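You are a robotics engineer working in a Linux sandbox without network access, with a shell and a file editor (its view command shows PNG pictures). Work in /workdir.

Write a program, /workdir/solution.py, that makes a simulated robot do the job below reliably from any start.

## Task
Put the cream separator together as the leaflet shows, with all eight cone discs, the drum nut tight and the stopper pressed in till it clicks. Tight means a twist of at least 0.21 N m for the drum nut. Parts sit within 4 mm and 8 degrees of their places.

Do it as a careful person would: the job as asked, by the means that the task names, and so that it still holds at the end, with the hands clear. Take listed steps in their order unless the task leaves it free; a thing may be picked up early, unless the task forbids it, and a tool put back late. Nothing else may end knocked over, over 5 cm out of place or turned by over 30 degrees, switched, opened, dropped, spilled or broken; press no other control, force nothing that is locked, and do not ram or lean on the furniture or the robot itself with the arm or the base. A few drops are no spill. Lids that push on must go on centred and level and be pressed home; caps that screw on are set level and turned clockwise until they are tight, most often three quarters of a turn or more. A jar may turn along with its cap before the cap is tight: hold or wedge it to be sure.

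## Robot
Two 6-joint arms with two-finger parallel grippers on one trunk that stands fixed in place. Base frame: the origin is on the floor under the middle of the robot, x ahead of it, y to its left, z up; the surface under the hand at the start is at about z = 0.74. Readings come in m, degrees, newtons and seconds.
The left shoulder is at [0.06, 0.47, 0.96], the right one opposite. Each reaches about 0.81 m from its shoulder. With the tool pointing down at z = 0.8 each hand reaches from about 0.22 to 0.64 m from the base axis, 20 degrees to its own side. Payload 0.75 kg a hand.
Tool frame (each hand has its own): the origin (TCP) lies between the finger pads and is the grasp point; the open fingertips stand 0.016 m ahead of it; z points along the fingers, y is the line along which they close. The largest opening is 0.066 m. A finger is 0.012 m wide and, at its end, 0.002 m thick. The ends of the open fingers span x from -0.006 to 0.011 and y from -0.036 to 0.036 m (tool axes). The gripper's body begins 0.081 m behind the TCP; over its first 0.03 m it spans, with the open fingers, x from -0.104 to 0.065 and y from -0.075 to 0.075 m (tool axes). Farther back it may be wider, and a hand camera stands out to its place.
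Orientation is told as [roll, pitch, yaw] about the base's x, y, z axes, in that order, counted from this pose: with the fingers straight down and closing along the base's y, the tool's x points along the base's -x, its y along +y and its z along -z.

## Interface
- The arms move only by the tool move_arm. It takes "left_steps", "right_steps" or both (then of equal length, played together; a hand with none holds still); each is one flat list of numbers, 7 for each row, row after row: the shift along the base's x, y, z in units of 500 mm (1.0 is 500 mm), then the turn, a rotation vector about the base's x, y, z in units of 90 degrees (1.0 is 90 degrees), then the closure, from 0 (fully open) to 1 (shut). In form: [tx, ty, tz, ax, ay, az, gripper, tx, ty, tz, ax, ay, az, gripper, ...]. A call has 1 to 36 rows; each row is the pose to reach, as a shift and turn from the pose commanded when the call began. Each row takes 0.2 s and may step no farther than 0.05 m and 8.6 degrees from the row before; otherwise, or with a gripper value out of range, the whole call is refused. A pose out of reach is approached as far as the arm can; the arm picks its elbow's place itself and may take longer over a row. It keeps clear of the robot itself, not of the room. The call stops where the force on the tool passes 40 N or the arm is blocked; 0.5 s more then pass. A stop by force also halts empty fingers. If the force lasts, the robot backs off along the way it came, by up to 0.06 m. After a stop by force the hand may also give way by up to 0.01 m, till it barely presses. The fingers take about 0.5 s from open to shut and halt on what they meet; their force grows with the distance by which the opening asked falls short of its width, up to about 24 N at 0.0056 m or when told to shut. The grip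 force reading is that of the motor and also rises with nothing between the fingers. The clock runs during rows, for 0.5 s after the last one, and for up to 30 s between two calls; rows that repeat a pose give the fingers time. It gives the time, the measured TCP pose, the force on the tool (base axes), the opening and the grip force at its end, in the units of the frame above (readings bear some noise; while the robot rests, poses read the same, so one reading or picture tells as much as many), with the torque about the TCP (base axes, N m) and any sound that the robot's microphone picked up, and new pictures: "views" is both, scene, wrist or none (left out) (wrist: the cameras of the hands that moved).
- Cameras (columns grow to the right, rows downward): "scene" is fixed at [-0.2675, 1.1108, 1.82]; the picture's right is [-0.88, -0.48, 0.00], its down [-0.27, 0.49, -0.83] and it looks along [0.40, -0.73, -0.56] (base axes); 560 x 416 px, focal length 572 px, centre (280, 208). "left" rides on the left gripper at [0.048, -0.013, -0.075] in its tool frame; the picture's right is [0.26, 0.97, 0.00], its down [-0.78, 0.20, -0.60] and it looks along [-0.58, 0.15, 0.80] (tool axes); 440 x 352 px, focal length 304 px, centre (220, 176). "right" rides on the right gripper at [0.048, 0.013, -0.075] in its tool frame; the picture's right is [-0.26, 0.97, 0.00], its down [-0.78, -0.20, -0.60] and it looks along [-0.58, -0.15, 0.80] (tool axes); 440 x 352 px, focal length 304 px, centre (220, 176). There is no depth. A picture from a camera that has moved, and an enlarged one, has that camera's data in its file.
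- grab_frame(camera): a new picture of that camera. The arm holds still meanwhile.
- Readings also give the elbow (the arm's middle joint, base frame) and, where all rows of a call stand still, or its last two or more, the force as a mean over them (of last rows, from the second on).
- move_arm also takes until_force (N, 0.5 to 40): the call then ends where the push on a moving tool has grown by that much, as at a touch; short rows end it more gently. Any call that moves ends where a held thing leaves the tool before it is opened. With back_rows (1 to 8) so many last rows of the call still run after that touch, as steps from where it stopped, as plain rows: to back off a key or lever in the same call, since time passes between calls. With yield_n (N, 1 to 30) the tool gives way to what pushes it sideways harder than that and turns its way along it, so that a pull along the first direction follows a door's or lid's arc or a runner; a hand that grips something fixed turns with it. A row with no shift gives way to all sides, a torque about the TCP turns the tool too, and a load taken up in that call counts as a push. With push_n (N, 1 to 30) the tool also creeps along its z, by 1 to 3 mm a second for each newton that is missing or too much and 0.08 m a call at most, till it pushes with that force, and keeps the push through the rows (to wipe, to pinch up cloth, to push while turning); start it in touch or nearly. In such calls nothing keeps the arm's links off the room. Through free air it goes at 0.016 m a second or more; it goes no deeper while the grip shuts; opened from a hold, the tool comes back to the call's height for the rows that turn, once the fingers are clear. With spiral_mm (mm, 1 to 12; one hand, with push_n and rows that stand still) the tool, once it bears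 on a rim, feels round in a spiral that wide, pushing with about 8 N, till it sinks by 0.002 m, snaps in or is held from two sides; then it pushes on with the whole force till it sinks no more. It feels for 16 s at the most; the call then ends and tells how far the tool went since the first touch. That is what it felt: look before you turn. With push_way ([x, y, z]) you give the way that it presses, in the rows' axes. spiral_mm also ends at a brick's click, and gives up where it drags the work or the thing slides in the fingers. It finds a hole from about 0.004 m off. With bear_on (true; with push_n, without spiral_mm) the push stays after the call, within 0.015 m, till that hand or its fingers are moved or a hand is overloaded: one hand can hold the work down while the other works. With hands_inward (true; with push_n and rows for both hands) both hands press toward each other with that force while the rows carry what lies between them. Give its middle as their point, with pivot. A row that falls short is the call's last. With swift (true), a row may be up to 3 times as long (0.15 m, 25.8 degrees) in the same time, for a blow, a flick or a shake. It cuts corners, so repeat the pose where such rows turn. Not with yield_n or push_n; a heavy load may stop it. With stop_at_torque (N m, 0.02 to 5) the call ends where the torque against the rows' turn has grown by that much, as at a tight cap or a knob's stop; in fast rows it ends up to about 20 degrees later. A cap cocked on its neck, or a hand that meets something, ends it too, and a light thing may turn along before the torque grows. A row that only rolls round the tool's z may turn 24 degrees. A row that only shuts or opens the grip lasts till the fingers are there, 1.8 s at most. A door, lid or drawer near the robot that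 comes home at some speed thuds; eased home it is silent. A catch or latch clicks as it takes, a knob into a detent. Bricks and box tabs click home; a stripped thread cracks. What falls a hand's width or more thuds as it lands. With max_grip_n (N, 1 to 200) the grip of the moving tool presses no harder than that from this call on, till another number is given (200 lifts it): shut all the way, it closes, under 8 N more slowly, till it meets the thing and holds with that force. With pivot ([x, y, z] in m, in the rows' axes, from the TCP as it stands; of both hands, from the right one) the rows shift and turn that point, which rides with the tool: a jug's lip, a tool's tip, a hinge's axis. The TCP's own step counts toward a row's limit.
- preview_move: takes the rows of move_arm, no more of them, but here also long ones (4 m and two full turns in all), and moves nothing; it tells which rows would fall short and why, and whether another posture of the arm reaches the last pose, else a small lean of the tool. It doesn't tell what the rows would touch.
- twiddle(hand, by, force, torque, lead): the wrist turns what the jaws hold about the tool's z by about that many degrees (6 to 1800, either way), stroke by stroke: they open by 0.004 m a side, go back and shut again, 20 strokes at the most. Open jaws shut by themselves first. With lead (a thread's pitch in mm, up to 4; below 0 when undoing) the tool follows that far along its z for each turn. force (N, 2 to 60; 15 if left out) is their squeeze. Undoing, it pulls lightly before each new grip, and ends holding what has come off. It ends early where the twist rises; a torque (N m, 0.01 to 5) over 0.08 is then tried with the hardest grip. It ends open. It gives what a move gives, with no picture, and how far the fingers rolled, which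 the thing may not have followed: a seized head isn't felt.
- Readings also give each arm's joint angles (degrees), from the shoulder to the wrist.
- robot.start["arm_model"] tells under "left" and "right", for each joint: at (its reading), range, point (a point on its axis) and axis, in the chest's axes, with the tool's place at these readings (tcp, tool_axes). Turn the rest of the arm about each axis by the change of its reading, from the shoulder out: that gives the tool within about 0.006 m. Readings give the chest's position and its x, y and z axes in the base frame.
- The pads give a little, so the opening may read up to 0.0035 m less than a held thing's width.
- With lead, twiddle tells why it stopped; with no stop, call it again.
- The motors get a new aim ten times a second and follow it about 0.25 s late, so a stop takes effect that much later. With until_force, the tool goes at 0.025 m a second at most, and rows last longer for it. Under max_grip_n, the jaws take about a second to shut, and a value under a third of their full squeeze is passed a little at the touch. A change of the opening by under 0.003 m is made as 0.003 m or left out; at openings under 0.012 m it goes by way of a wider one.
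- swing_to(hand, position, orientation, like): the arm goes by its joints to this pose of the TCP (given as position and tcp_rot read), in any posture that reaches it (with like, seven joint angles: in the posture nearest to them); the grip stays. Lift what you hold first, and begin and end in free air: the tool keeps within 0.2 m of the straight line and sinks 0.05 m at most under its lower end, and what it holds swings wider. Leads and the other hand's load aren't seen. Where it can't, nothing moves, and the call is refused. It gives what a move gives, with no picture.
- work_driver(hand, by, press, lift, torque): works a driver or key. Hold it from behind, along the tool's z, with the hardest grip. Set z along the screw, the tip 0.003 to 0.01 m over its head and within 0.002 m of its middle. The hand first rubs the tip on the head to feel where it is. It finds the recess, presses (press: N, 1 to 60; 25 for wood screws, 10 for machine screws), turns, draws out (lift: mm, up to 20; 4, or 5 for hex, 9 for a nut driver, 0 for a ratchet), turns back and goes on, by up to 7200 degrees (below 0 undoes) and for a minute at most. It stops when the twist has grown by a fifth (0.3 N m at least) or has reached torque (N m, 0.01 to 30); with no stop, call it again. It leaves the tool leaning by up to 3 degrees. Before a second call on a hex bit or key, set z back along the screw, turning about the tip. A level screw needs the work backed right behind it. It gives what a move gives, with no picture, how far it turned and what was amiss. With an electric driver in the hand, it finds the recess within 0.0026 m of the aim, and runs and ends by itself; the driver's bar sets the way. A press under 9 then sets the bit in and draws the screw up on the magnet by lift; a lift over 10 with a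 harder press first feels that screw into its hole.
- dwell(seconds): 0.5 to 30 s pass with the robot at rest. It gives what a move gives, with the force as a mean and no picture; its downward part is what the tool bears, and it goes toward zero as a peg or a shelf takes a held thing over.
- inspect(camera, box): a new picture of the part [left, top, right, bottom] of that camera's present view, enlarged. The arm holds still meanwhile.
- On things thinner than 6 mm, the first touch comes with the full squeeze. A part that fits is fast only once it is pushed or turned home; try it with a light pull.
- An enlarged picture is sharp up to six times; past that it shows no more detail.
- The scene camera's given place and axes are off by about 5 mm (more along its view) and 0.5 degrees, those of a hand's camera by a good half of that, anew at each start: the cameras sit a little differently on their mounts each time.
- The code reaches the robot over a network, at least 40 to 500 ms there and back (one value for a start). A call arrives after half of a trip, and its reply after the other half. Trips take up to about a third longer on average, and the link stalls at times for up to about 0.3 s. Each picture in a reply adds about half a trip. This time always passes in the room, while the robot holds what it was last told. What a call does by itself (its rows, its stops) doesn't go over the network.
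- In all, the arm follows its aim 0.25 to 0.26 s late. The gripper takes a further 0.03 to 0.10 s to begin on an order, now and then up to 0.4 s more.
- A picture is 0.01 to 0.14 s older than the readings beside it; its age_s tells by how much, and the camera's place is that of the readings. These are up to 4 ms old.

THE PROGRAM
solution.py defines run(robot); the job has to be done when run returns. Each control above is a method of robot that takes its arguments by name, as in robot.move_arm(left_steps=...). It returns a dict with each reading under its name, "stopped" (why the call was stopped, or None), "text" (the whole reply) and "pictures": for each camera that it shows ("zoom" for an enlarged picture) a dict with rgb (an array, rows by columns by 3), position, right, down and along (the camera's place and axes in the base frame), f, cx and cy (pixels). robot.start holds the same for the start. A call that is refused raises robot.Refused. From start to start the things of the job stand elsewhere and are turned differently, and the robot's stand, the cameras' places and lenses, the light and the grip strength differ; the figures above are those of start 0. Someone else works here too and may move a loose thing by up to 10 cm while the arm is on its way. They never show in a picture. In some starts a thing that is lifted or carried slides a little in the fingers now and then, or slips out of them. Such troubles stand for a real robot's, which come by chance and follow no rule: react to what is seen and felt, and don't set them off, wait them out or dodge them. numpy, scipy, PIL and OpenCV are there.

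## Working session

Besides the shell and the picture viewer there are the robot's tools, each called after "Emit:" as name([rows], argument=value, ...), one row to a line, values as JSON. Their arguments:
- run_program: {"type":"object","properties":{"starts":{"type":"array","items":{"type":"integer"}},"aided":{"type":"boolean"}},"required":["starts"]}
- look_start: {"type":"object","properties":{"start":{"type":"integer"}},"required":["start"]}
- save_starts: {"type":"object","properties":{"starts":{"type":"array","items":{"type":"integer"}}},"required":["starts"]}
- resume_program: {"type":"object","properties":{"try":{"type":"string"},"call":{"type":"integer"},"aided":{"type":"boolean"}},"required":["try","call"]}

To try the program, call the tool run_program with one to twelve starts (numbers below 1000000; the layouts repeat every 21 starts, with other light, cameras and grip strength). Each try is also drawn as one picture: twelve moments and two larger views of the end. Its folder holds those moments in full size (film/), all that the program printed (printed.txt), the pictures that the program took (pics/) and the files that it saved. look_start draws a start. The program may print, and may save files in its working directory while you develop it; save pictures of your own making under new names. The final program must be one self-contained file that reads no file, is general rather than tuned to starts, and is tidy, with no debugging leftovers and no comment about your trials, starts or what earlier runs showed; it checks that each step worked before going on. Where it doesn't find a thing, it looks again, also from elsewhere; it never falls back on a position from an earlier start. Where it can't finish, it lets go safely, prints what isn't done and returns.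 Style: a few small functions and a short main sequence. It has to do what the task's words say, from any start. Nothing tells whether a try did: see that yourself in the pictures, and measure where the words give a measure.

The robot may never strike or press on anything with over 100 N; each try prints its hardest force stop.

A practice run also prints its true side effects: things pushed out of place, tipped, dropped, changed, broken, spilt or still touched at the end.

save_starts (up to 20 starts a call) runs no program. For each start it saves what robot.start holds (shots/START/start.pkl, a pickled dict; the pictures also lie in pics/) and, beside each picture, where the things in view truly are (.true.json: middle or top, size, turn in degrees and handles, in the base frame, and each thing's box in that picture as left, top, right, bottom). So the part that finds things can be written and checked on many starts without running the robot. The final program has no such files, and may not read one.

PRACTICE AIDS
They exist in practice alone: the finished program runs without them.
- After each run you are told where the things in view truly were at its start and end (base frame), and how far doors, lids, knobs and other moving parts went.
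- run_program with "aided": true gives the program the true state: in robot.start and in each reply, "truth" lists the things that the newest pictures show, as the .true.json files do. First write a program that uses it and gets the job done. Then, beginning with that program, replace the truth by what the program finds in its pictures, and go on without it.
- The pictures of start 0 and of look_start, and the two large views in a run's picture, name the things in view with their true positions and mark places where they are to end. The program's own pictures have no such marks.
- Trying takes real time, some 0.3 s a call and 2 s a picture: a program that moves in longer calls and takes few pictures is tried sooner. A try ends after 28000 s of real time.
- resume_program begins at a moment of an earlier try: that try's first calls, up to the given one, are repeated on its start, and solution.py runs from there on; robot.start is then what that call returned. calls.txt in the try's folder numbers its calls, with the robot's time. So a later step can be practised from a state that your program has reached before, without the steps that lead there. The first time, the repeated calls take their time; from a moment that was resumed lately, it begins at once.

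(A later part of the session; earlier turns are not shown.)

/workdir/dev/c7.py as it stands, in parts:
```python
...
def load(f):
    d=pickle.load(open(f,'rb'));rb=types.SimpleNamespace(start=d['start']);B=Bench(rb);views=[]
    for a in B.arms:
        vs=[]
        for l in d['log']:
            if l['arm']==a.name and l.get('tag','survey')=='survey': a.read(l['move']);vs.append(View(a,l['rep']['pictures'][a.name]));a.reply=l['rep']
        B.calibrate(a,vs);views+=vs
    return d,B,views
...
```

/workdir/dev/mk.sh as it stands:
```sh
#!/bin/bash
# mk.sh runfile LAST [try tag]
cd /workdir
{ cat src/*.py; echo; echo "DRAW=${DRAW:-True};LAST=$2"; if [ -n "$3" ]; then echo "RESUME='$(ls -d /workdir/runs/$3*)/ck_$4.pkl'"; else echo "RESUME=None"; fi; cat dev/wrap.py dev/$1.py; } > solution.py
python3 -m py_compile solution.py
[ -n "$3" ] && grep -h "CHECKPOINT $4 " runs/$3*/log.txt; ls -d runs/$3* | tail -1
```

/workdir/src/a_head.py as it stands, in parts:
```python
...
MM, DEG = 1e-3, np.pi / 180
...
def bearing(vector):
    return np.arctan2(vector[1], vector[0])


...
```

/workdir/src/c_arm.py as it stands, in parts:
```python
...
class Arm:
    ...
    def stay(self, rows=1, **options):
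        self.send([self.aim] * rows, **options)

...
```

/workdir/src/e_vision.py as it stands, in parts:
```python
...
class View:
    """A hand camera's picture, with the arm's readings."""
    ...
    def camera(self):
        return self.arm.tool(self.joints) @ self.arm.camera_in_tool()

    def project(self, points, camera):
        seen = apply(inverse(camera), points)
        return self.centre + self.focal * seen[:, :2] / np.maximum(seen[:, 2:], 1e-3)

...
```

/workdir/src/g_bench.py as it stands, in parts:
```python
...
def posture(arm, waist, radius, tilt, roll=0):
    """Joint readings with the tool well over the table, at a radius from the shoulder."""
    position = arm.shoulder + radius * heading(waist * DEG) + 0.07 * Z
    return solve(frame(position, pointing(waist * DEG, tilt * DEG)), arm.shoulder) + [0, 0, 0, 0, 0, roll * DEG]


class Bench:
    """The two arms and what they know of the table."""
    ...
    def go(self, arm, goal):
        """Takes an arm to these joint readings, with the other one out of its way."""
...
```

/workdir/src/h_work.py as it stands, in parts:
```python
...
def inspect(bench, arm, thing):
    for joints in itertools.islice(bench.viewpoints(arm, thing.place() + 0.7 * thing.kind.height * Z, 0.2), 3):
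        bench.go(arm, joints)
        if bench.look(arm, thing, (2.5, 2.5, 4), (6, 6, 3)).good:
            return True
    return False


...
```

```bash
cd /workdir; cat src/h_work.py
```

```text
# ---------------------------------------------------------------- handling

@dataclass
class Place:
    """Where a part is to go: onto the axis of another. Heights are those of the part's foot over the table."""
    anchor: Thing
    seat: float
    top: float              # of what it has to clear on the way there
    entry: float = 0        # where the close fit begins
    release: float = None   # where it is let go, if the fingers cannot follow it to its seat
    yaw: float = None       # of its pipe
    twist: float = 0        # by how much the hand has to turn it there
    slant: float = 0        # by how much it is tipped to go in with one edge first

    def at(self, level):
        pose = self.anchor.pose()
        return pose[:3, 3] + pose[:3, 2] * (TABLE + level - pose[2, 3])


@dataclass
class Hold:
    """How an arm takes a part to a place."""
    cost: float
    tilt: float
    side: int
    taking: float
    putting: float
    arm: Arm
    place: Place


HOVER, STAGE = 22 * MM, 12 * MM
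PECKS = [0 * X] * 2 + [radius * MM * heading(2.4 * i) for i, radius in enumerate(np.linspace(1, 3, 12))]


def headroom(kind):
    """How far over its grip the hand has its fingertips well clear of a part."""
    return kind.height - kind.grip[1] + kind.grip[2] + HOVER


def costs_at(bench, thing, place):
    """For each arm, the costs of the holds on a thing at a place."""
    low, points = place.release or place.seat, bench.points(without=thing)
    lift = max(place.top + HOVER - low, headroom(thing.kind))
    costs = {arm: hold_costs(arm, thing.kind, place.at(low), lift, points, place.slant) for arm in bench.arms}
    return {arm: np.max([np.roll(cost, shift, axis=2) for shift in range(round(place.twist / AZIMUTHS[1]) + 1)], axis=0)
            for arm, cost in costs.items()}


def either_arm(taking, putting, yaw, place):
    holds = [Hold(*best_hold(taking[arm], putting[arm], yaw, place.yaw), arm, place) for arm in taking]
    return min(holds, key=lambda hold: hold.cost)


def resting_places(bench, thing, count=4):
    """Free places to put a thing down, within the best reach of the arms."""
    def awkward(point):
        reach = [np.hypot(*(point - arm.shoulder)[:2]) for arm in bench.arms]
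        return max(reach) if thing.place()[1] > bench.stack[0].place()[1] else abs(reach[0] - 0.42)

    if thing.kind.stand:
        taken = [other.stand for other in bench.things if other is not thing]
        stands = [stand for stand in bench.named(thing.kind.stand) if stand not in taken]
        return [Place(stand, thing.kind.rest, stand.kind.height, thing.kind.rest + 4.5 * MM)
                for stand in sorted(stands, key=lambda stand: awkward(stand.place()))[:count]]
    points, spots = bench.points(without=thing)[::3, :2], []
    width = np.hypot(*thing.kind.skin[:, :2].T).max()
    grid = [np.array([x, y, TABLE]) for x in np.arange(0.28, 0.57, 0.02) for y in np.arange(-0.75, 0.35, 0.02)]
    free = [(np.linalg.norm(points - spot[:2], axis=1).min() - width, spot) for spot in grid]
    for _, spot in sorted(((awkward(spot) - 2 * min(gap, 0.09), spot) for gap, spot in free if gap > 0.05),
                          key=lambda option: option[0]):
        if len(spots) < count and all(np.linalg.norm(spot - other) > 0.05 for other in spots):
            spots.append(spot)
    return [Place(Thing("spot", frame(spot), bench.belief), 0, 0) for spot in spots]


def plan(bench, thing, place):
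    """The best hold for taking a thing to its place or, if there is no good one, to a place on the way there."""
    yaw = None if place.yaw is None else thing.yaw()
    taking, putting = costs_at(bench, thing, Place(thing, thing.level(), 0)), costs_at(bench, thing, place)
    best = either_arm(taking, putting, yaw, place)
    for stop in resting_places(bench, thing) if best.cost > 5 else ():
        resting = costs_at(bench, thing, stop)
        for stop.yaw in [None] if yaw is None else AZIMUTHS:
            hold = either_arm(taking, resting, yaw, dataclasses.replace(stop))
            hold.cost += 3 + either_arm(resting, putting, stop.yaw, place).cost
            best = min(best, hold, key=lambda one: one.cost)
    if best.cost == np.inf:
        raise Trouble(f"there is no way to take hold of the {thing.name}")
    return best


def take(bench, thing, hold):
    """Grips a thing, lifts it and measures how it sits in the hand."""
    def grasp(height=0.0):
        return frame(thing.place() + height * Z) @ hand_on(kind, hold.tilt, hold.side, hold.taking)

    def check():
        if not bench.look(arm, thing, (4, 4, 0.5), (0.3, 0.3, 3)).good:
            raise Trouble(f"the {thing.name} is not where it was")

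    arm, kind = hold.arm, thing.kind
    arm.grip(FULL_GAP)
    bench.go(arm, arm.joints_for(grasp(headroom(kind))))
    check()
    arm.closure = 1 - opening(kind) / FULL_GAP
    for height in (headroom(kind) - HOVER + 5 * MM, 0):
        arm.straight(grasp(height), step=8 * MM)
        arm.settle(grasp(height), (PAD, 0, TIP), 1 * MM, 2 * MM)
    check()
    arm.settle(grasp(), (PAD, 0, TIP), 1 * MM, 0.8 * MM)
    arm.grip(0)
    if abs(arm.gap - kind.grip[3] + 1.5 * MM) > 3 * MM:
        raise Trouble(f"the fingers missed the {thing.name}")
    centred = grasp() @ nudged(np.eye(4), (inverse(grasp()) @ arm.tool())[:3, 3] * [1, 0, 1])
    thing.suppose(inverse(frame(centred[:3, 3], arm.tool()[:3, :3])) @ thing.pose(), (0.7, 0.5, 0.7), (1, 1, 1), arm)
    clear = thing.stand.kind.height - kind.rest if thing.stand else 0
    thing.stand = None
    arm.rise(arm.tool()[2, 3] + clear + HOVER)
    measure_held(bench, thing)


def measure_held(bench, thing):
    if not bench.look(thing.holder, thing, (1.5, 0.6, 2.5), (2.5, 4, 6 if thing.kind.grip[0] else 2)).good:
        raise Trouble(f"the {thing.name} does not sit well in the hand")


def tool_for(thing, hold, level, offset=0 * X):
    """The tool's pose that has the held thing upright over its place, with the foot at this level."""
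    local = thing.local()
    rotation = hand_on(thing.kind, hold.tilt, hold.side, hold.putting)[:3, :3]
    rotation = turn(np.cross(rotation @ local[:3, 2], Z)) @ rotation
    if hold.place.yaw is not None:
        rotation = turn((hold.place.yaw - bearing(rotation @ local[:3, 0])) * Z) @ rotation
    rotation = turn(hold.place.slant * heading(hold.putting - np.pi / 2)) @ rotation
    return frame(hold.place.at(level) + offset - rotation @ local[:3, 3], rotation)


def twist(thing, hold, angle, level, **options):
    """Turns the held thing clockwise about its axis, aiming its foot at a level."""
    path = []
    for _ in range(round(abs(angle) / (4 * DEG))):
        hold.putting -= np.sign(angle) * 4 * DEG
        path.append(hold.arm.joints_for(tool_for(thing, hold, level)))
    hold.arm.play(path, touching=True, **options)


def descend(thing, hold, goal, offset=0 * X, press=0.0):
    """Lets a held thing down to a level in short stages, or till it catches."""
    arm = hold.arm
    while thing.level() > goal + 2 * MM:
        arm.settle(tool_for(thing, hold, thing.level(), offset), thing.local()[:3, 3], upward=3 * MM, tries=2)
        level = thing.level()
        aim = max(level - STAGE, goal - press)
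        arm.straight(tool_for(thing, hold, aim, offset), step=4 * MM)
        if level - thing.level() < 0.3 * (level - aim):
            return


def lower(bench, thing, hold):
    """Lets a held thing down into its place. Where it catches, it is lifted a little and tried again just beside."""
    arm, place = hold.arm, hold.place
    goal = place.release or place.seat
    arm.straight(tool_for(thing, hold, place.top + 4 * MM), step=6 * MM)
    descend(thing, hold, place.entry + 3 * MM)
    for offset in PECKS:
        measure_held(bench, thing)
        arm.settle(tool_for(thing, hold, thing.level(), offset), thing.local()[:3, 3], 0.5 * MM, 2.5 * MM, tries=6)
        descend(thing, hold, goal, offset, (1 if place.release else 4) * MM)
        if thing.name == "drum base":
            find_key(thing, hold)
        arm.ease()
        measure_held(bench, thing)
        if thing.level() + thing.kind.radius * thing.lean() < goal + 4.5 * MM:
            return
        arm.straight(tool_for(thing, hold, thing.level() + 5 * MM, offset), step=4 * MM)
    raise Trouble(f"the {thing.name} does not go into its place")


def nest(bench, thing, hold):
    """Dips the ring's low edge into the drum base and draws it up against the wall, which centres it."""
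    arm, place, uphill = hold.arm, hold.place, heading(hold.putting)
    arm.straight(tool_for(thing, hold, place.top + 10 * MM), step=6 * MM)
    descend(thing, hold, place.entry + 3 * MM)
    measure_held(bench, thing)
    for shift, level in ((3, thing.level()), (3, place.release), (-4.5, place.release)):
        arm.straight(tool_for(thing, hold, level, shift * MM * uphill), step=3 * MM)
        arm.settle(tool_for(thing, hold, level, shift * MM * uphill), pinch(thing.kind), 0.7 * MM, 1 * MM, tries=3)
    measure_held(bench, thing)


def find_key(thing, hold):
    """Turns the drum base on the square spindle till it drops."""
    start, seat = hold.putting, hold.place.seat
    while thing.level() > seat + 4 * MM and start - hold.putting < hold.place.twist:
        twist(thing, hold, 16 * DEG, seat)
    if thing.level() > seat + 4 * MM:
        twist(thing, hold, hold.putting - start, hold.place.top + 4 * MM)
    elif hold.putting != start:
        twist(thing, hold, -8 * DEG, seat - 5 * MM)


def tighten(bench, thing, hold):
    """Screws the nut down stroke by stroke till the twist rises."""
    arm, place, start = hold.arm, hold.place, hold.putting
    for _ in range(30):
        level = max(thing.level() - 3 * MM, place.seat - 2 * MM)
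        twist(thing, hold, place.twist, level, stop_at_torque=0.3)
        if arm.reply["stopped"]:
            return
        level = thing.level()
        arm.straight(tool_for(thing, hold, level + 0.5 * MM), touching=True)
        arm.grip(arm.gap + 11 * MM)
        twist(thing, hold, hold.putting - start, level)
        arm.settle(tool_for(thing, hold, level), thing.local()[:3, 3], upward=0.8 * MM)
        arm.grip(0)
        bench.look(arm, thing, (1, 0.5, 2), (1, 1, 1))


def press(thing, hold):
    """Pushes the stopper down, harder each time, till it clicks."""
    arm = hold.arm
    for force in (10, 16, 22, 30):
        arm.stay(8, push_n=force, push_way=[0, 0, -1])
        log('pressed', force, thing.level(), arm.reply['text'])
        if "click" in arm.reply["text"]:
            return


def let_go(bench, thing, hold):
    arm, place = hold.arm, hold.place
    yaw = thing.yaw()
    arm.grip(min(arm.gap + 10 * MM, FULL_GAP))
    thing.suppose(frame(place.at(place.seat), turn(yaw * Z)), (0.5, 0.5, 0.5), (0.3, 0.3, 2))
    thing.stand = place.anchor if place.anchor.name == thing.kind.stand else None
    arm.rise(TABLE + max(place.top, place.seat + thing.kind.height) + 35 * MM)
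    arm.closure = 0


def inspect(bench, arm, thing):
    for joints in itertools.islice(bench.viewpoints(arm, thing.place() + 0.7 * thing.kind.height * Z, 0.2), 3):
        bench.go(arm, joints)
        if bench.look(arm, thing, (2.5, 2.5, 4), (6, 6, 3)).good:
            return True
    return False


def put(bench, thing, hold):
    bench.go(hold.arm, hold.arm.joints_for(tool_for(thing, hold, hold.place.top + HOVER)))
    measure_held(bench, thing)
    (nest if hold.place.slant else lower)(bench, thing, hold)
    if thing.name == "drum nut":
        tighten(bench, thing, hold)
    if thing.name == "stopper":
        press(thing, hold)
    let_go(bench, thing, hold)
    inspect(bench, hold.arm, thing)


# ---------------------------------------------------------------- the job

@dataclass
class Step:
    """A step of the leaflet, in mm over the table and degrees from the crank's side."""
    name: str
    onto: str
    entry: float
    seat: float
    release: float = None
    yaw: float = None
    twist: float = 0
    slant: float = 0


STEPS = [Step("drum base", "housing", 122, 110.3, twist=108), Step("sealing ring", "drum base", 143, 118, 133.5, slant=20),
         Step("disc carrier", "drum base", 192, 118),
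         *[Step("cone disc", "drum base", 163, 122 + 4 * i, max(138, 128 + 4 * i)) for i in range(8)],
         Step("necked disc", "drum base", 163, 154), Step("drum hood", "drum base", 135, 122),
         Step("drum nut", "drum base", 206, 197, 201, twist=72), Step("skim milk spout", "housing", 125, 114, yaw=128),
         Step("cream spout", "skim milk spout", 194, 186, yaw=-128), Step("float chamber", "cream spout", 219, 211.5),
         Step("float", "float chamber", 230, 224), Step("bowl", "float chamber", 253, 245.3),
         Step("stopper", "bowl", 276, 255, 268)]


def place_of(bench, step):
    anchor = next(part for part in bench.stack if part.name == step.onto)
    top = max(part.level() + part.kind.height for part in bench.stack)
    yaw = None if step.yaw is None else bench.stack[0].yaw() + step.yaw * DEG
    return Place(anchor, step.seat * MM, top, step.entry * MM, step.release and step.release * MM, yaw, step.twist * DEG,
                 step.slant * DEG)


def assemble(bench, step):
    place = place_of(bench, step)
    thing = min(bench.named(step.name), key=lambda part: np.linalg.norm(part.place() - bench.right.shoulder))
    for _ in range(6):
        hold = plan(bench, thing, place)
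        try:
            take(bench, thing, hold)
            put(bench, thing, hold)
            if hold.place is place:
                bench.stack.append(thing)
                return
        except Trouble as trouble:
            log('TROUBLE', trouble)
            if hold.arm.closure == 1 and hold.arm.gap > 1 * MM and thing.holder:
                raise
            thing.suppose(thing.pose(), (0, 0, 0))
            hold.arm.grip(FULL_GAP)
            hold.arm.rise(hold.arm.tool()[2, 3] + 0.06)
            bench.search(thing)
```

```bash
cd /workdir; sed -n '/STEP 13 /,$p' runs/024_start0/log.txt | grep -v "settle\|  go \|grip 66\|straight\|  grip" | sed -e 's/  */ /g' -e 's/\[ /[/g' | cut -c1-190 | awk 'NR>22' | grep -v "look" | head -100; ls runs/024_start0; cat runs/024_start0/printed.txt | tail
```

```text
[718] twist az 252 got -107 foot 203.6 F [5.8, 0.4, 7.7] M [0.12, 0.15, 0.19]
[721] twist az 324 got -36 foot 196.3 F [-15.3, -4.2, -2.2] M [0.04, -0.03, -0.16]
[728] truth [0.473, -0.249, 0.95] [0.943, 0.956] yaw 48.0 tilt 1 est [0.4743, -0.249, 0.9494]
[729] twist az 252 got -107 foot 203.7 F [5.9, 0.7, 6.7] M [0.05, 0.21, 0.14]
[732] twist az 324 got -35 foot 200.3 F [-12.3, -4.5, -1.9] M [0.01, 0.01, -0.09]
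[738] truth [0.473, -0.249, 0.949] [0.943, 0.955] yaw -26.0 tilt 0 est [0.4741, -0.2496, 0.9492]
[739] twist az 252 got -107 foot 203.9 F [5.9, 0.7, 6.3] M [0.09, 0.15, 0.18]
[742] twist az 324 got -36 foot 199.7 F [-15.3, -4.8, -2.4] M [0.03, -0.02, -0.14]
[746] truth [0.473, -0.249, 0.949] [0.943, 0.955] yaw -99.0 tilt 1 est [0.4742, -0.2494, 0.9494]
[747] twist az 252 got -107 foot 203.5 F [7.4, 0.5, 5.7] M [0.08, 0.15, 0.2]
[750] twist az 324 got -36 foot 199.3 F [-16.0, -4.7, -2.6] M [0.05, -0.09, -0.13]
[757] truth [0.473, -0.25, 0.949] [0.942, 0.955] yaw -172.0 tilt 0 est [0.4739, -0.2502, 0.9491]
[758] twist az 252 got -107 foot 203.1 F [7.3, 1.3, 5.1] M [0.15, 0.12, 0.19]
[761] twist az 324 got -36 foot 198.4 F [-15.1, -5.4, -1.8] M [0.05, -0.06, -0.16]
[764] truth [0.473, -0.25, 0.948] [0.942, 0.954] yaw 113.0 tilt 0 est [0.4744, -0.2499, 0.9483]
[765] twist az 252 got -107 foot 202.8 F [7.4, 0.0, 7.0] M [0.12, 0.1, 0.16]
[768] twist az 324 got -35 foot 196.9 F [-15.4, -5.0, -2.3] M [0.05, -0.03, -0.12]
[775] truth [0.473, -0.249, 0.948] [0.942, 0.954] yaw 39.0 tilt 1 est [0.4742, -0.2491, 0.9481]
[776] twist az 252 got -107 foot 202.5 F [6.7, 0.5, 5.1] M [-0.02, 0.2, 0.19]
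[779] twist az 324 got -35 foot 199.3 F [-15.2, -4.7, -2.1] M [0.07, -0.02, -0.13]
[786] truth [0.474, -0.248, 0.948] [0.942, 0.954] yaw -34.0 tilt 1 est [0.4746, -0.2488, 0.9478]
[787] twist az 252 got -107 foot 201.8 F [5.1, -0.6, 7.7] M [0.04, -0.02, 0.16]
[790] twist az 324 got -36 foot 195.0 F [-15.5, -3.7, -1.7] M [0.08, 0.01, -0.11]
[797] truth [0.473, -0.25, 0.947] [0.941, 0.953] yaw -107.0 tilt 0 est [0.4739, -0.2501, 0.9471]
[798] twist az 252 got -108 foot 201.8 F [8.1, 1.0, 5.6] M [0.0, 0.06, 0.2]
[801] twist az 324 got -37 foot 196.8 F [-16.0, -5.7, -1.3] M [0.05, -0.05, -0.15]
[808] truth [0.473, -0.25, 0.947] [0.941, 0.953] yaw 179.0 tilt 0 est [0.4738, -0.2503, 0.9477]
[809] twist az 252 got -108 foot 201.5 F [7.9, 1.1, 5.3] M [0.06, 0.12, 0.16]
[812] twist az 324 got -37 foot 198.7 F [-16.0, -5.4, -3.1] M [0.06, 0.01, -0.16]
[815] truth [0.473, -0.25, 0.947] [0.941, 0.953] yaw 106.0 tilt 0 est [0.4739, -0.2501, 0.9469]
[816] twist az 252 got -108 foot 201.0 F [7.5, 0.8, 4.4] M [0.12, 0.05, 0.15]
[819] twist az 324 got -36 foot 197.5 F [-16.0, -5.1, -1.8] M [0.07, -0.01, -0.14]
[823] truth [0.473, -0.25, 0.946] [0.94, 0.952] yaw 35.0 tilt 0 est [0.4738, -0.2501, 0.9462]
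[824] twist az 252 got -108 foot 200.3 F [8.7, 1.0, 4.8] M [0.08, -0.01, 0.16]
[827] twist az 324 got -37 foot 196.1 F [-16.2, -5.2, -2.9] M [0.06, -0.01, -0.15]
[834] truth [0.474, -0.248, 0.946] [0.94, 0.953] yaw -37.0 tilt 1 est [0.4746, -0.2491, 0.9463]
[835] twist az 252 got -108 foot 200.4 F [7.5, 0.7, 5.0] M [0.09, 0.21, 0.19]
[838] twist az 324 got -36 foot 195.6 F [-15.4, -5.0, -2.4] M [-0.01, -0.03, -0.12]
[842] truth [0.473, -0.249, 0.946] [0.94, 0.952] yaw -109.0 tilt 1 est [0.4741, -0.2494, 0.9462]
[843] twist az 252 got -108 foot 200.4 F [7.2, 1.6, 5.4] M [0.09, 0.12, 0.16]
[846] twist az 324 got -37 foot 196.4 F [-15.9, -5.8, -1.8] M [0.03, -0.01, -0.13]
[849] truth [0.473, -0.249, 0.946] [0.939, 0.952] yaw 178.0 tilt 0 est [0.4743, -0.2498, 0.946]
[850] twist az 252 got -108 foot 199.8 F [7.1, -0.3, 6.6] M [0.15, 0.21, 0.21]
[853] twist az 324 got -36 foot 193.1 F [-15.7, -4.5, -2.4] M [0.07, -0.05, -0.13]
[857] truth [0.474, -0.249, 0.945] [0.939, 0.951] yaw 106.0 tilt 0 est [0.4744, -0.2496, 0.9455]
[858] twist az 252 got -108 foot 199.8 F [8.0, 0.1, 4.6] M [0.13, 0.23, 0.17]
[861] twist az 324 got -36 foot 197.4 F [-14.4, -4.3, -1.5] M [0.05, -0.03, -0.13]
[865] truth [0.474, -0.249, 0.945] [0.939, 0.951] yaw 34.0 tilt 1 est [0.4746, -0.2495, 0.9453]
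[866] twist az 252 got -108 foot 199.7 F [6.7, 0.4, 5.4] M [0.02, 0.23, 0.23]
[869] twist az 324 got -36 foot 197.0 F [-15.8, -5.1, -2.6] M [0.06, -0.03, -0.16]
[876] truth [0.473, -0.25, 0.945] [0.939, 0.951] yaw -38.0 tilt 0 est [0.474, -0.25, 0.9446]
[877] twist az 252 got -108 foot 198.6 F [6.6, -0.2, 6.3] M [0.13, 0.19, 0.17]
[880] twist az 324 got -37 foot 194.1 F [-14.5, -4.1, -2.7] M [0.08, -0.02, -0.14]
[883] truth [0.473, -0.25, 0.944] [0.938, 0.95] yaw -111.0 tilt 0 est [0.4741, -0.2498, 0.9446]
[884] twist az 252 got -108 foot 198.7 F [6.0, 0.6, 5.6] M [0.13, 0.16, 0.22]
[887] twist az 324 got -37 foot 192.7 F [-15.9, -4.8, -2.8] M [0.03, -0.06, -0.12]
[890] truth [0.474, -0.249, 0.944] [0.938, 0.95] yaw 177.0 tilt 0 est [0.4744, -0.2496, 0.9441]
[891] twist az 252 got -108 foot 198.2 F [7.5, 1.2, 5.5] M [0.08, 0.07, 0.19]
[894] twist az 324 got -37 foot 192.4 F [-15.2, -5.8, -2.0] M [0.04, -0.05, -0.12]
[897] truth [0.474, -0.249, 0.944] [0.938, 0.95] yaw 105.0 tilt 0 est [0.4744, -0.2497, 0.9437]
[898] twist az 252 got -108 foot 198.1 F [7.4, -0.1, 6.7] M [0.08, 0.17, 0.19]
[901] twist az 324 got -36 foot 194.6 F [-16.7, -6.2, -2.4] M [0.06, -0.03, -0.15]
[908] truth [0.473, -0.249, 0.944] [0.937, 0.95] yaw 33.0 tilt 1 est [0.474, -0.2493, 0.9437]
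[909] twist az 252 got -108 foot 197.8 F [7.5, 1.4, 6.1] M [0.1, 0.21, 0.16]
[912] twist az 324 got -36 foot 193.8 F [-15.8, -4.6, -2.2] M [0.08, -0.02, -0.13]
[916] truth [0.473, -0.25, 0.943] [0.937, 0.949] yaw -38.0 tilt 0 est [0.4739, -0.2499, 0.9434]
[917] twist az 252 got -108 foot 198.0 F [8.6, 2.1, 3.0] M [0.15, 0.2, 0.16]
[920] twist az 324 got -36 foot 194.6 F [-16.5, -5.3, -2.5] M [0.06, -0.02, -0.15]
[923] truth [0.474, -0.249, 0.943] [0.937, 0.949] yaw -76.0 tilt 1 est [0.4747, -0.2493, 0.9431]
[924] STOPPED stopped in row 6 (right hand): the torque grew by the amount asked; the commanded pose is now the measured one
[924] TEXT stopped in row 6 (right hand): the torque grew by the amount asked; the commanded pose is now the measured one
[924] twist az 252 got -54 foot 196.4 F [-13.0, -1.8, -0.3] M [0.15, -0.26, -0.19]
[928] truth [0.473, -0.25, 0.943] [0.937, 0.949] yaw -85.0 tilt 0 est [0.4741, -0.2499, 0.9439]
[928] CHECKPOINT 14 1130s
calls.txt
ck_12.pkl
ck_13.pkl
ck_14.pkl
film
film.png
log.txt
look_0625.jpg
look_0628.jpg
look_0636.jpg
look_0638.jpg
look_0651.jpg
look_0661.jpg
look_0663.jpg
look_0671.jpg
look_0675.jpg
look_0678.jpg
look_0681.jpg
look_0685.jpg
look_0688.jpg
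look_0690.jpg
look_0695.jpg
look_0706.jpg
look_0717.jpg
look_0728.jpg
look_0738.jpg
look_0746.jpg
look_0757.jpg
look_0764.jpg
look_0775.jpg
look_0786.jpg
look_0797.jpg
look_0808.jpg
look_0815.jpg
look_0823.jpg
look_0834.jpg
look_0842.jpg
look_0849.jpg
look_0857.jpg
look_0865.jpg
look_0876.jpg
look_0883.jpg
look_0890.jpg
look_0897.jpg
look_0908.jpg
look_0916.jpg
look_0923.jpg
look_0928.jpg
pics
printed.txt
sag.pkl
solution.py
v_0625.pkl
v_0628.pkl
v_0636.pkl
v_0638.pkl
v_0651.pkl
v_0661.pkl
v_0663.pkl
v_0671.pkl
v_0675.pkl
v_0678.pkl
v_0681.pkl
v_0685.pkl
v_0688.pkl
v_0690.pkl
v_0695.pkl
v_0706.pkl
v_0717.pkl
v_0728.pkl
v_0738.pkl
v_0746.pkl
v_0757.pkl
v_0764.pkl
v_0775.pkl
v_0786.pkl
v_0797.pkl
v_0808.pkl
v_0815.pkl
v_0823.pkl
v_0834.pkl
v_0842.pkl
v_0849.pkl
v_0857.pkl
v_0865.pkl
v_0876.pkl
v_0883.pkl
v_0890.pkl
v_0897.pkl
v_0908.pkl
v_0916.pkl
v_0923.pkl
v_0928.pkl
```

```bash
cd /workdir; tail -42 runs/024_start0/log.txt | sed -e 's/  */ /g' -e 's/\[ /[/g' | cut -c1-210; grep -n CHECKPOINT runs/024_start0/log.txt; tail -30 runs/024_start0/calls.txt | cut -c1-150; grep -A3 "STEP 13" runs/024_start0/log.txt | cut -c1-200
```

```text
[890] look right sup 0.66 size 184 sur 0 ch [0.2 0. 0.3 0. -0.1 0. ] drum nut rel [0.6 0.4 198.4] lean [0.3 0.3] | hous:0.69/492/1 base:0.53/248/1 hood:0.62/228/2
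[890] truth [0.474, -0.249, 0.944] [0.938, 0.95] yaw 177.0 tilt 0 est [0.4744, -0.2496, 0.9441]
[891] twist az 252 got -108 foot 198.2 F [7.5, 1.2, 5.5] M [0.08, 0.07, 0.19]
[892] straight to z 220.6 err [0.3 -0.2 -0.9] F [7.0, 1.9, 5.0] gap 29.6 foot 197.9
[893] grip 40.6 -> 40.6 0.1 moved [-0. 0.7 0.2]
[894] twist az 324 got -37 foot 192.4 F [-15.2, -5.8, -2.0] M [0.04, -0.05, -0.12]
[895] settle [-0.2 -1.2 -5.7] -> [-0.3 0.1 -0.8] rot [-0.3 0.3 0.7] calls 1 F [-15.5, -5.4, -2.3]
[896] grip 0.0 -> 29.6 23.8 moved [0.4 0.1 0.4]
[897] look right sup 0.70 size 180 sur 0 ch [0.2 0. -0.3 0. 0.3 0. ] drum nut rel [0.6 0.4 198. ] lean [0.5 0.2] | hous:0.69/496/1 base:0.53/253/1 hood:0.64/228/2
[897] truth [0.474, -0.249, 0.944] [0.938, 0.95] yaw 105.0 tilt 0 est [0.4744, -0.2497, 0.9437]
[898] twist az 252 got -108 foot 198.1 F [7.4, -0.1, 6.7] M [0.08, 0.17, 0.19]
[899] straight to z 220.1 err [0.8 0.3 -0.7] F [7.2, 1.5, 2.4] gap 29.6 foot 198.0
[900] grip 40.6 -> 40.6 0.0 moved [0.1 0.5 0.2]
[901] twist az 324 got -36 foot 194.6 F [-16.7, -6.2, -2.4] M [0.06, -0.03, -0.15]
[906] settle [0.5 -1.6 -3.4] -> [-0.6 0.6 -0.7] rot [-1. 0. 1.9] calls 5 F [-8.1, -3.1, -1.7]
[907] grip 0.0 -> 29.8 23.6 moved [-0.5 0.5 0.2]
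[908] look right sup 0.65 size 184 sur 0 ch [-0.9 0.1 -0.7 -0.3 0.1 -0.1] drum nut rel [0.2 0.7 198. ] lean [0.3 0.6] | hous:0.69/496/1 base:0.50/208/3 hood:0.63/212/1
[908] truth [0.473, -0.249, 0.944] [0.937, 0.95] yaw 33.0 tilt 1 est [0.474, -0.2493, 0.9437]
[909] twist az 252 got -108 foot 197.8 F [7.5, 1.4, 6.1] M [0.1, 0.21, 0.16]
[910] straight to z 219.7 err [1.1 -0.1 -0.6] F [3.9, 1.1, 1.3] gap 29.8 foot 197.8
[911] grip 40.8 -> 40.7 0.0 moved [-0.3 0. 0.2]
[912] twist az 324 got -36 foot 193.8 F [-15.8, -4.6, -2.2] M [0.08, -0.02, -0.13]
[914] settle [0.1 -1.1 -4.1] -> [-0.1 -0.5 0.1] rot [0. 0.5 0.7] calls 2 F [-15.4, -6.0, -2.1]
[915] grip 0.0 -> 29.6 23.6 moved [0.3 0.2 0.1]
[916] look right sup 0.62 size 180 sur 0 ch [0.3 0. 0.7 -0.1 -0. -0.1] drum nut rel [0.2 0.2 197.7] lean [0.3 0. ] | hous:0.69/492/1 base:0.45/234/1 hood:0.65/220/1
[916] truth [0.473, -0.25, 0.943] [0.937, 0.949] yaw -38.0 tilt 0 est [0.4739, -0.2499, 0.9434]
[917] twist az 252 got -108 foot 198.0 F [8.6, 2.1, 3.0] M [0.15, 0.2, 0.16]
[918] straight to z 220.3 err [2. 0.4 -0.4] F [5.4, 1.1, -1.9] gap 29.6 foot 198.1
[919] grip 40.6 -> 40.6 0.1 moved [-0.1 0.2 0.1]
[920] twist az 324 got -36 foot 194.6 F [-16.5, -5.3, -2.5] M [0.06, -0.02, -0.15]
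[921] settle [1.4 -1.4 -3.4] -> [-0.1 0.6 -0.6] rot [0. 0.3 0.7] calls 1 F [-15.8, -4.7, -2.7]
[922] grip 0.0 -> 29.6 23.6 moved [0.4 0.3 0.3]
[923] look right sup 0.68 size 184 sur 0 ch [-0.3 0. 0.3 -0.1 0. -0. ] drum nut rel [0.9 0.8 197.4] lean [0.4 0.3] | hous:0.69/492/1 base:0.52/246/3 hood:0.62/224/3
[923] truth [0.474, -0.249, 0.943] [0.937, 0.949] yaw -76.0 tilt 1 est [0.4747, -0.2493, 0.9431]
[924] STOPPED stopped in row 6 (right hand): the torque grew by the amount asked; the commanded pose is now the measured one
[924] TEXT stopped in row 6 (right hand): the torque grew by the amount asked; the commanded pose is now the measured one
[924] twist az 252 got -54 foot 196.4 F [-13.0, -1.8, -0.3] M [0.15, -0.26, -0.19]
[925] grip 39.8 -> 39.8 0.0 moved [0.3 0. -0.1]
[927] go right [19. 21. 63. 20. 95. 92.] err [1.1 0.6 0.7] 0.5s
[928] look right sup 0.64 size 201 sur 0 ch [-0.1 -0.1 1.2 -0.3 -0. 0. ] drum nut rel [0.3 0.2 198.2] lean [-0. 0.3] | hous:0.64/1019/1 spou:0.43/924/1 base:0.58/289/4 hood:0.62/362/3
[928] truth [0.473, -0.25, 0.943] [0.937, 0.949] yaw -85.0 tilt 0 est [0.4741, -0.2499, 0.9439]
[928] CHECKPOINT 14 1130s
1:[622] CHECKPOINT 12 0s
56:[675] CHECKPOINT 13 115s
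293:[928] CHECKPOINT 14 1130s
899 1698.2 s move_arm
900 1700.4 s move_arm
901 1704.8 s move_arm
902 1705.9 s move_arm
903 1706.9 s move_arm
904 1708.0 s move_arm
905 1709.0 s move_arm
906 1710.0 s move_arm
907 1711.4 s move_arm
908 1712.4 s move_arm
909 1717.2 s move_arm
910 1718.6 s move_arm
911 1720.5 s move_arm
912 1724.9 s move_arm
913 1725.9 s move_arm
914 1726.9 s move_arm
915 1728.3 s move_arm
916 1729.4 s move_arm
917 1737.8 s move_arm
918 1739.2 s move_arm
919 1741.0 s move_arm
920 1745.4 s move_arm
921 1746.4 s move_arm
922 1747.8 s move_arm
923 1748.8 s move_arm
924 1752.2 s move_arm
925 1754.5 s move_arm
926 1756.4 s move_arm
927 1758.5 s move_arm
928 1759.5 s move_arm
[675] STEP 13 drum nut
[675]  plan drum nut [0.593, -0.152, 0.739] right cost 3.6 tilt -30 side 1 az 144 324 to drum base [ 0.5 -0.2  0.8] 0.6s
[676]   grip 66.0 -> 66.0 0.1 moved [-0.1  0.1  0.5]
[677]   go right [ 41.  64.  41. -31.  70. -95.] err [-2.1  2.   0.8] 1.8s
```

View /workdir/runs/024_start0/look_0916.jpg

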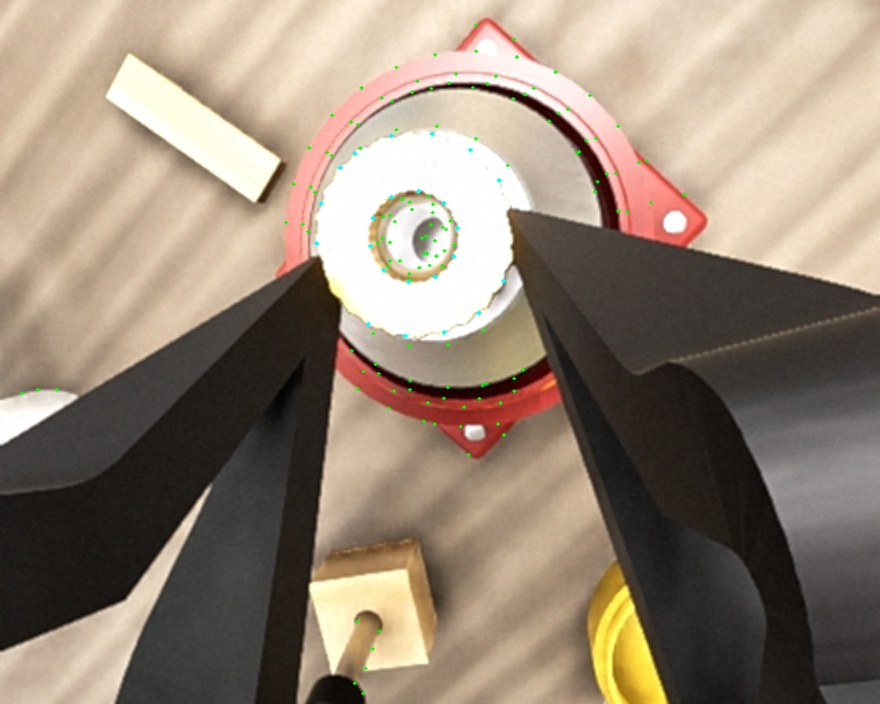

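```bash
cd /workdir; for d in runs/02*; do echo $d $(stat -c %y $d/solution.py | cut -c12-19) $(stat -c %y $d/log.txt | cut -c12-19) $(stat -c %y $d/film.png | cut -c12-19) calls $(wc -l < $d/calls.txt) $(tail -1 $d/calls.txt); grep CHECKPOINT $d/log.txt | tr '\n' ' '; echo; done; ls -l --time-style=full-iso runs/024_start0/look_0[6-7]* | awk '{print $7,$9}' | head -30
```

```text
runs/020_start0 18:25:58 18:30:28 00:00:00 calls 592 592 1070.3 s move_arm
[446] CHECKPOINT 9 131s [518] CHECKPOINT 10 197s [592] CHECKPOINT 11 270s 
runs/021_start0 18:31:40 18:34:02 00:00:00 calls 643 643 1164.1 s move_arm
[592] CHECKPOINT 11 98s [622] CHECKPOINT 12 125s 
runs/022_start0 18:35:07 18:35:43 00:00:00 calls 641 641 1162.2 s move_arm
[622] CHECKPOINT 12 20s 
runs/023_start3 18:37:01 18:39:10 00:00:00 calls 125 125 288.9 s move_arm
[46] CHECKPOINT 0 63s [85] CHECKPOINT 1 94s [125] CHECKPOINT 2 128s 
runs/023_start4 18:37:01 18:38:57 00:00:00 calls 121 121 235.8 s move_arm
[46] CHECKPOINT 0 61s [82] CHECKPOINT 1 88s [121] CHECKPOINT 2 116s 
runs/024_start0 18:43:09 19:02:00 00:00:00 calls 928 928 1759.5 s move_arm
[622] CHECKPOINT 12 0s [675] CHECKPOINT 13 115s [928] CHECKPOINT 14 1130s 
18:43:13.533340788 runs/024_start0/look_0625.jpg
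18:43:15.457340859 runs/024_start0/look_0628.jpg
18:43:19.513341007 runs/024_start0/look_0636.jpg
18:43:24.261341180 runs/024_start0/look_0638.jpg
18:43:52.521635139 runs/024_start0/look_0651.jpg
18:44:19.481343199 runs/024_start0/look_0661.jpg
18:44:30.487616896 runs/024_start0/look_0663.jpg
18:44:55.231776701 runs/024_start0/look_0671.jpg
18:45:04.615915691 runs/024_start0/look_0675.jpg
18:45:08.229585966 runs/024_start0/look_0678.jpg
18:45:09.927219875 runs/024_start0/look_0681.jpg
18:45:12.209857369 runs/024_start0/look_0685.jpg
18:45:18.927891068 runs/024_start0/look_0688.jpg
18:45:20.745690070 runs/024_start0/look_0690.jpg
18:45:36.028075389 runs/024_start0/look_0695.jpg
18:46:18.637799669 runs/024_start0/look_0706.jpg
18:46:57.614412236 runs/024_start0/look_0717.jpg
18:47:38.430820653 runs/024_start0/look_0728.jpg
18:48:10.189351631 runs/024_start0/look_0738.jpg
18:48:45.002944585 runs/024_start0/look_0746.jpg
18:49:18.773354137 runs/024_start0/look_0757.jpg
18:49:55.989715064 runs/024_start0/look_0764.jpg
18:50:35.393787815 runs/024_start0/look_0775.jpg
18:51:11.909358272 runs/024_start0/look_0786.jpg
18:51:51.915077574 runs/024_start0/look_0797.jpg
```

```bash
cd /workdir; ls runs shots | tr '\n' ' '; ls shots/0 shots/0/pics; python3 - <<'E'
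import json
d=json.load(open('/workdir/shots/0/pics/'+[f for f in __import__('os').listdir('/workdir/shots/0/pics') if 'scene' in f and 'true' in f][0]))
print(type(d)); 
for t in (d if isinstance(d,list) else d.get('things',d)): print(t)
E
```

```text
runs: 002_start1 003_start1 004_start1 005_start1 006_start1 007_start0 007_start10 007_start13 007_start2 008_start1 009_start0 010_start0 011_start0 012_start0 013_start0 014_start0 015_start0 016_start0 017_start0 018_start0 019_start0 020_start0 021_start0 022_start0 023_start3 023_start4 024_start0  shots: 0 1 10 11 12 13 14 15 16 17 18 19 2 3 4 5 6 7 8 9 shots/0:
pics
start.pkl

shots/0/pics:
000_left.json
000_left.png
000_left.true.json
000_right.json
000_right.png
000_right.true.json
000_scene.json
000_scene.png
000_scene.true.json
<class 'dict'>
{'name': 'drum base', 'centre': [0.257, -0.197, 0.787], 'size': [0.078, 0.078, 0.095], 'yaw': -101.0, 'tilt': 0, 'foot_top_z': [0.74, 0.835], 'box': [318, 215, 344, 250]}
{'name': 'sealing ring', 'centre': [0.329, -0.301, 0.754], 'size': [0.07, 0.07, 0.004], 'yaw': -83.0, 'tilt': 0, 'foot_top_z': [0.752, 0.756], 'box': [313, 208, 335, 221]}
{'name': 'disc carrier', 'centre': [0.436, -0.054, 0.769], 'size': [0.058, 0.058, 0.058], 'yaw': -20.0, 'tilt': 0, 'foot_top_z': [0.74, 0.798], 'box': [247, 233, 266, 256]}
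{'name': 'cone disc', 'centre': [0.239, 0.172, 0.771], 'size': [0.058, 0.057, 0.018], 'yaw': -88.0, 'tilt': 0, 'foot_top_z': [0.762, 0.78], 'box': [267, 308, 272, 321]}
{'name': 'cone disc', 'centre': [0.243, 0.086, 0.771], 'size': [0.058, 0.057, 0.018], 'yaw': -88.0, 'tilt': 0, 'foot_top_z': [0.762, 0.78], 'box': [294, 285, 303, 301]}
{'name': 'cone disc', 'centre': [0.246, 0.0, 0.771], 'size': [0.058, 0.057, 0.018], 'yaw': -88.0, 'tilt': 0, 'foot_top_z': [0.762, 0.78], 'box': [295, 266, 316, 282]}
{'name': 'cone disc', 'centre': [0.25, -0.086, 0.771], 'size': [0.058, 0.057, 0.018], 'yaw': -88.0, 'tilt': 0, 'foot_top_z': [0.762, 0.78], 'box': [308, 249, 328, 263]}
{'name': 'cone disc', 'centre': [0.325, 0.175, 0.771], 'size': [0.058, 0.057, 0.018], 'yaw': -88.0, 'tilt': 0, 'foot_top_z': [0.762, 0.78], 'box': [238, 295, 260, 312]}
{'name': 'cone disc', 'centre': [0.329, 0.089, 0.771], 'size': [0.058, 0.057, 0.018], 'yaw': -88.0, 'tilt': 0, 'foot_top_z': [0.762, 0.78], 'box': [253, 275, 270, 291]}
{'name': 'cone disc', 'centre': [0.332, 0.003, 0.771], 'size': [0.058, 0.057, 0.018], 'yaw': -88.0, 'tilt': 0, 'foot_top_z': [0.762, 0.78]}
{'name': 'cone disc', 'centre': [0.336, -0.083, 0.771], 'size': [0.058, 0.057, 0.018], 'yaw': -88.0, 'tilt': 0, 'foot_top_z': [0.762, 0.78], 'box': [292, 241, 301, 255]}
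{'name': 'necked top disc', 'centre': [0.615, -0.008, 0.759], 'size': [0.058, 0.057, 0.038], 'yaw': -7.0, 'tilt': 0, 'foot_top_z': [0.74, 0.778], 'box': [189, 228, 208, 247]}
{'name': 'drum hood', 'centre': [0.486, 0.125, 0.777], 'size': [0.069, 0.069, 0.075], 'yaw': -179.0, 'tilt': 0, 'foot_top_z': [0.74, 0.815], 'box': [196, 255, 222, 288]}
{'name': 'skim milk spout', 'centre': [0.352, -0.483, 0.779], 'size': [0.18, 0.108, 0.079], 'yaw': 139.0, 'tilt': 0, 'foot_top_z': [0.74, 0.819], 'box': [320, 159, 353, 195]}
{'name': 'cream spout', 'centre': [0.707, -0.306, 0.756], 'size': [0.161, 0.108, 0.033], 'yaw': 31.0, 'tilt': 0, 'foot_top_z': [0.74, 0.773], 'box': [203, 173, 244, 196]}
{'name': 'float chamber', 'centre': [0.38, -0.819, 0.76], 'size': [0.108, 0.108, 0.041], 'yaw': -28.0, 'tilt': 0, 'foot_top_z': [0.74, 0.781], 'box': [354, 133, 382, 155]}
```

View /workdir/runs/018_start0/look_0176.jpg

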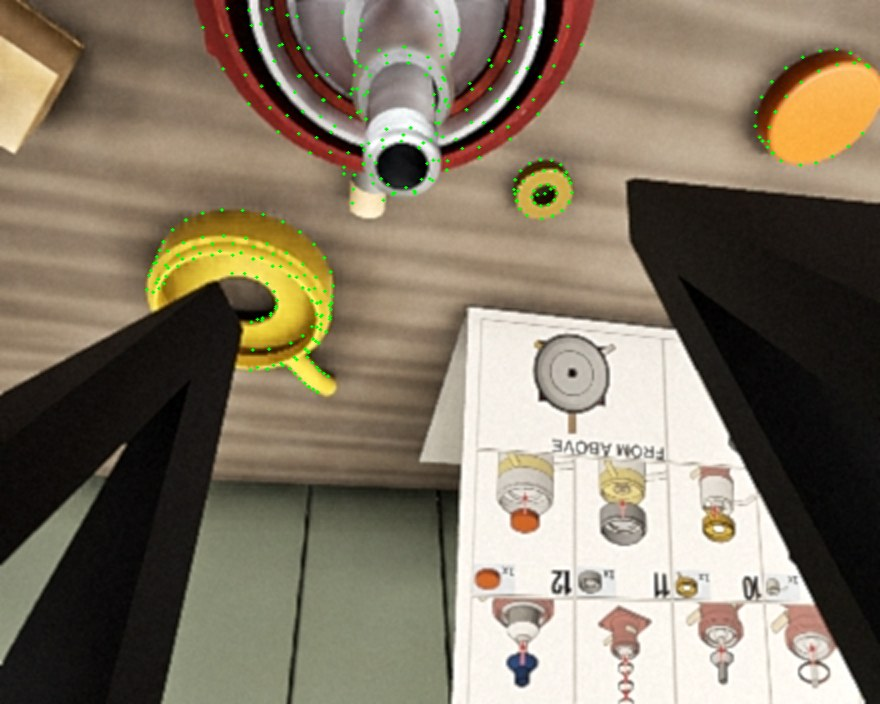

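```bash
cd /workdir; python3 - <<'E'
import json,numpy as np
for s in range(20):
    al={}
    for c in ('scene','left','right'):
        d=json.load(open(f'/workdir/shots/{s}/pics/000_{c}.true.json'))
        for t in d['things']: al.setdefault(t['name'],t)
    if s==0: print(d.keys(), list(al))
    l=[t for n,t in al.items() if 'leaf' in n]; h=al.get('housing')
    print(s,h and (h['centre'],h['yaw']),[(t['centre'],t['size'],t['yaw'],t['tilt'],t['foot_top_z']) for t in l])
E
```

```text
dict_keys(['time_s', 'things']) ['drum base', 'sealing ring', 'disc carrier', 'cone disc', 'necked top disc', 'drum hood', 'skim milk spout', 'cream spout', 'float chamber']
0 None []
1 None []
2 None []
3 None []
4 None []
5 None []
6 None []
7 None []
8 None []
9 None []
10 None []
11 None []
12 None []
13 None []
14 None []
15 None []
16 None []
17 None []
18 None []
19 None []
```

```bash
cd /workdir; cat > dev/r5.py <<'E'
def run(robot):
    bench=Bench(robot);arm=bench.right;lf=None;out={}
    for stop in [(45,0.57,30,150),(20,0.57,30,150)]:
        bench.go(arm,posture(arm,*stop));arm.stay(views='wrist')
        for t in arm.reply['truth']: out[t['name']]=t
    rep=robot.grab_frame(camera='scene')
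    for t in rep['truth']: out.setdefault(t['name'],t)
    print({n:(t['centre'],t['size'],t['yaw'],t['tilt']) for n,t in out.items() if 'leaf' in n or 'hous' in n or 'instr' in n or 'card' in n})
    lf=[t for n,t in out.items() if 'leaf' in n]
    c=np.array(lf[0]['centre']) if lf else np.array([.788,out['housing']['centre'][1]+.28,.873])
    p=c+[-.065,-.17,-.09]
    w=bearing(p-arm.shoulder)/DEG
    bench.go(arm,posture(arm,w,0.52,25,150));arm.stay(views='wrist')
    v=View(arm,arm.reply['pictures']['right']);u=v.project(p[None],v.camera())[0]
    rep=robot.inspect(camera='right',box=[int(max(u[0]-60,0)),int(max(u[1]-48,0)),int(min(u[0]+60,440)),int(min(u[1]+48,352))])
    pickle.dump((arm.reply['pictures']['right'],rep['pictures'],out),open('leaf.pkl','wb'))
    cv2.imwrite('wide.png',v.rgb[...,::-1]);cv2.imwrite('zoomed.png',rep['pictures']['zoom']['rgb'][...,::-1])
E
dev/mk.sh r5 0
```

```text
runs/024_start0
```

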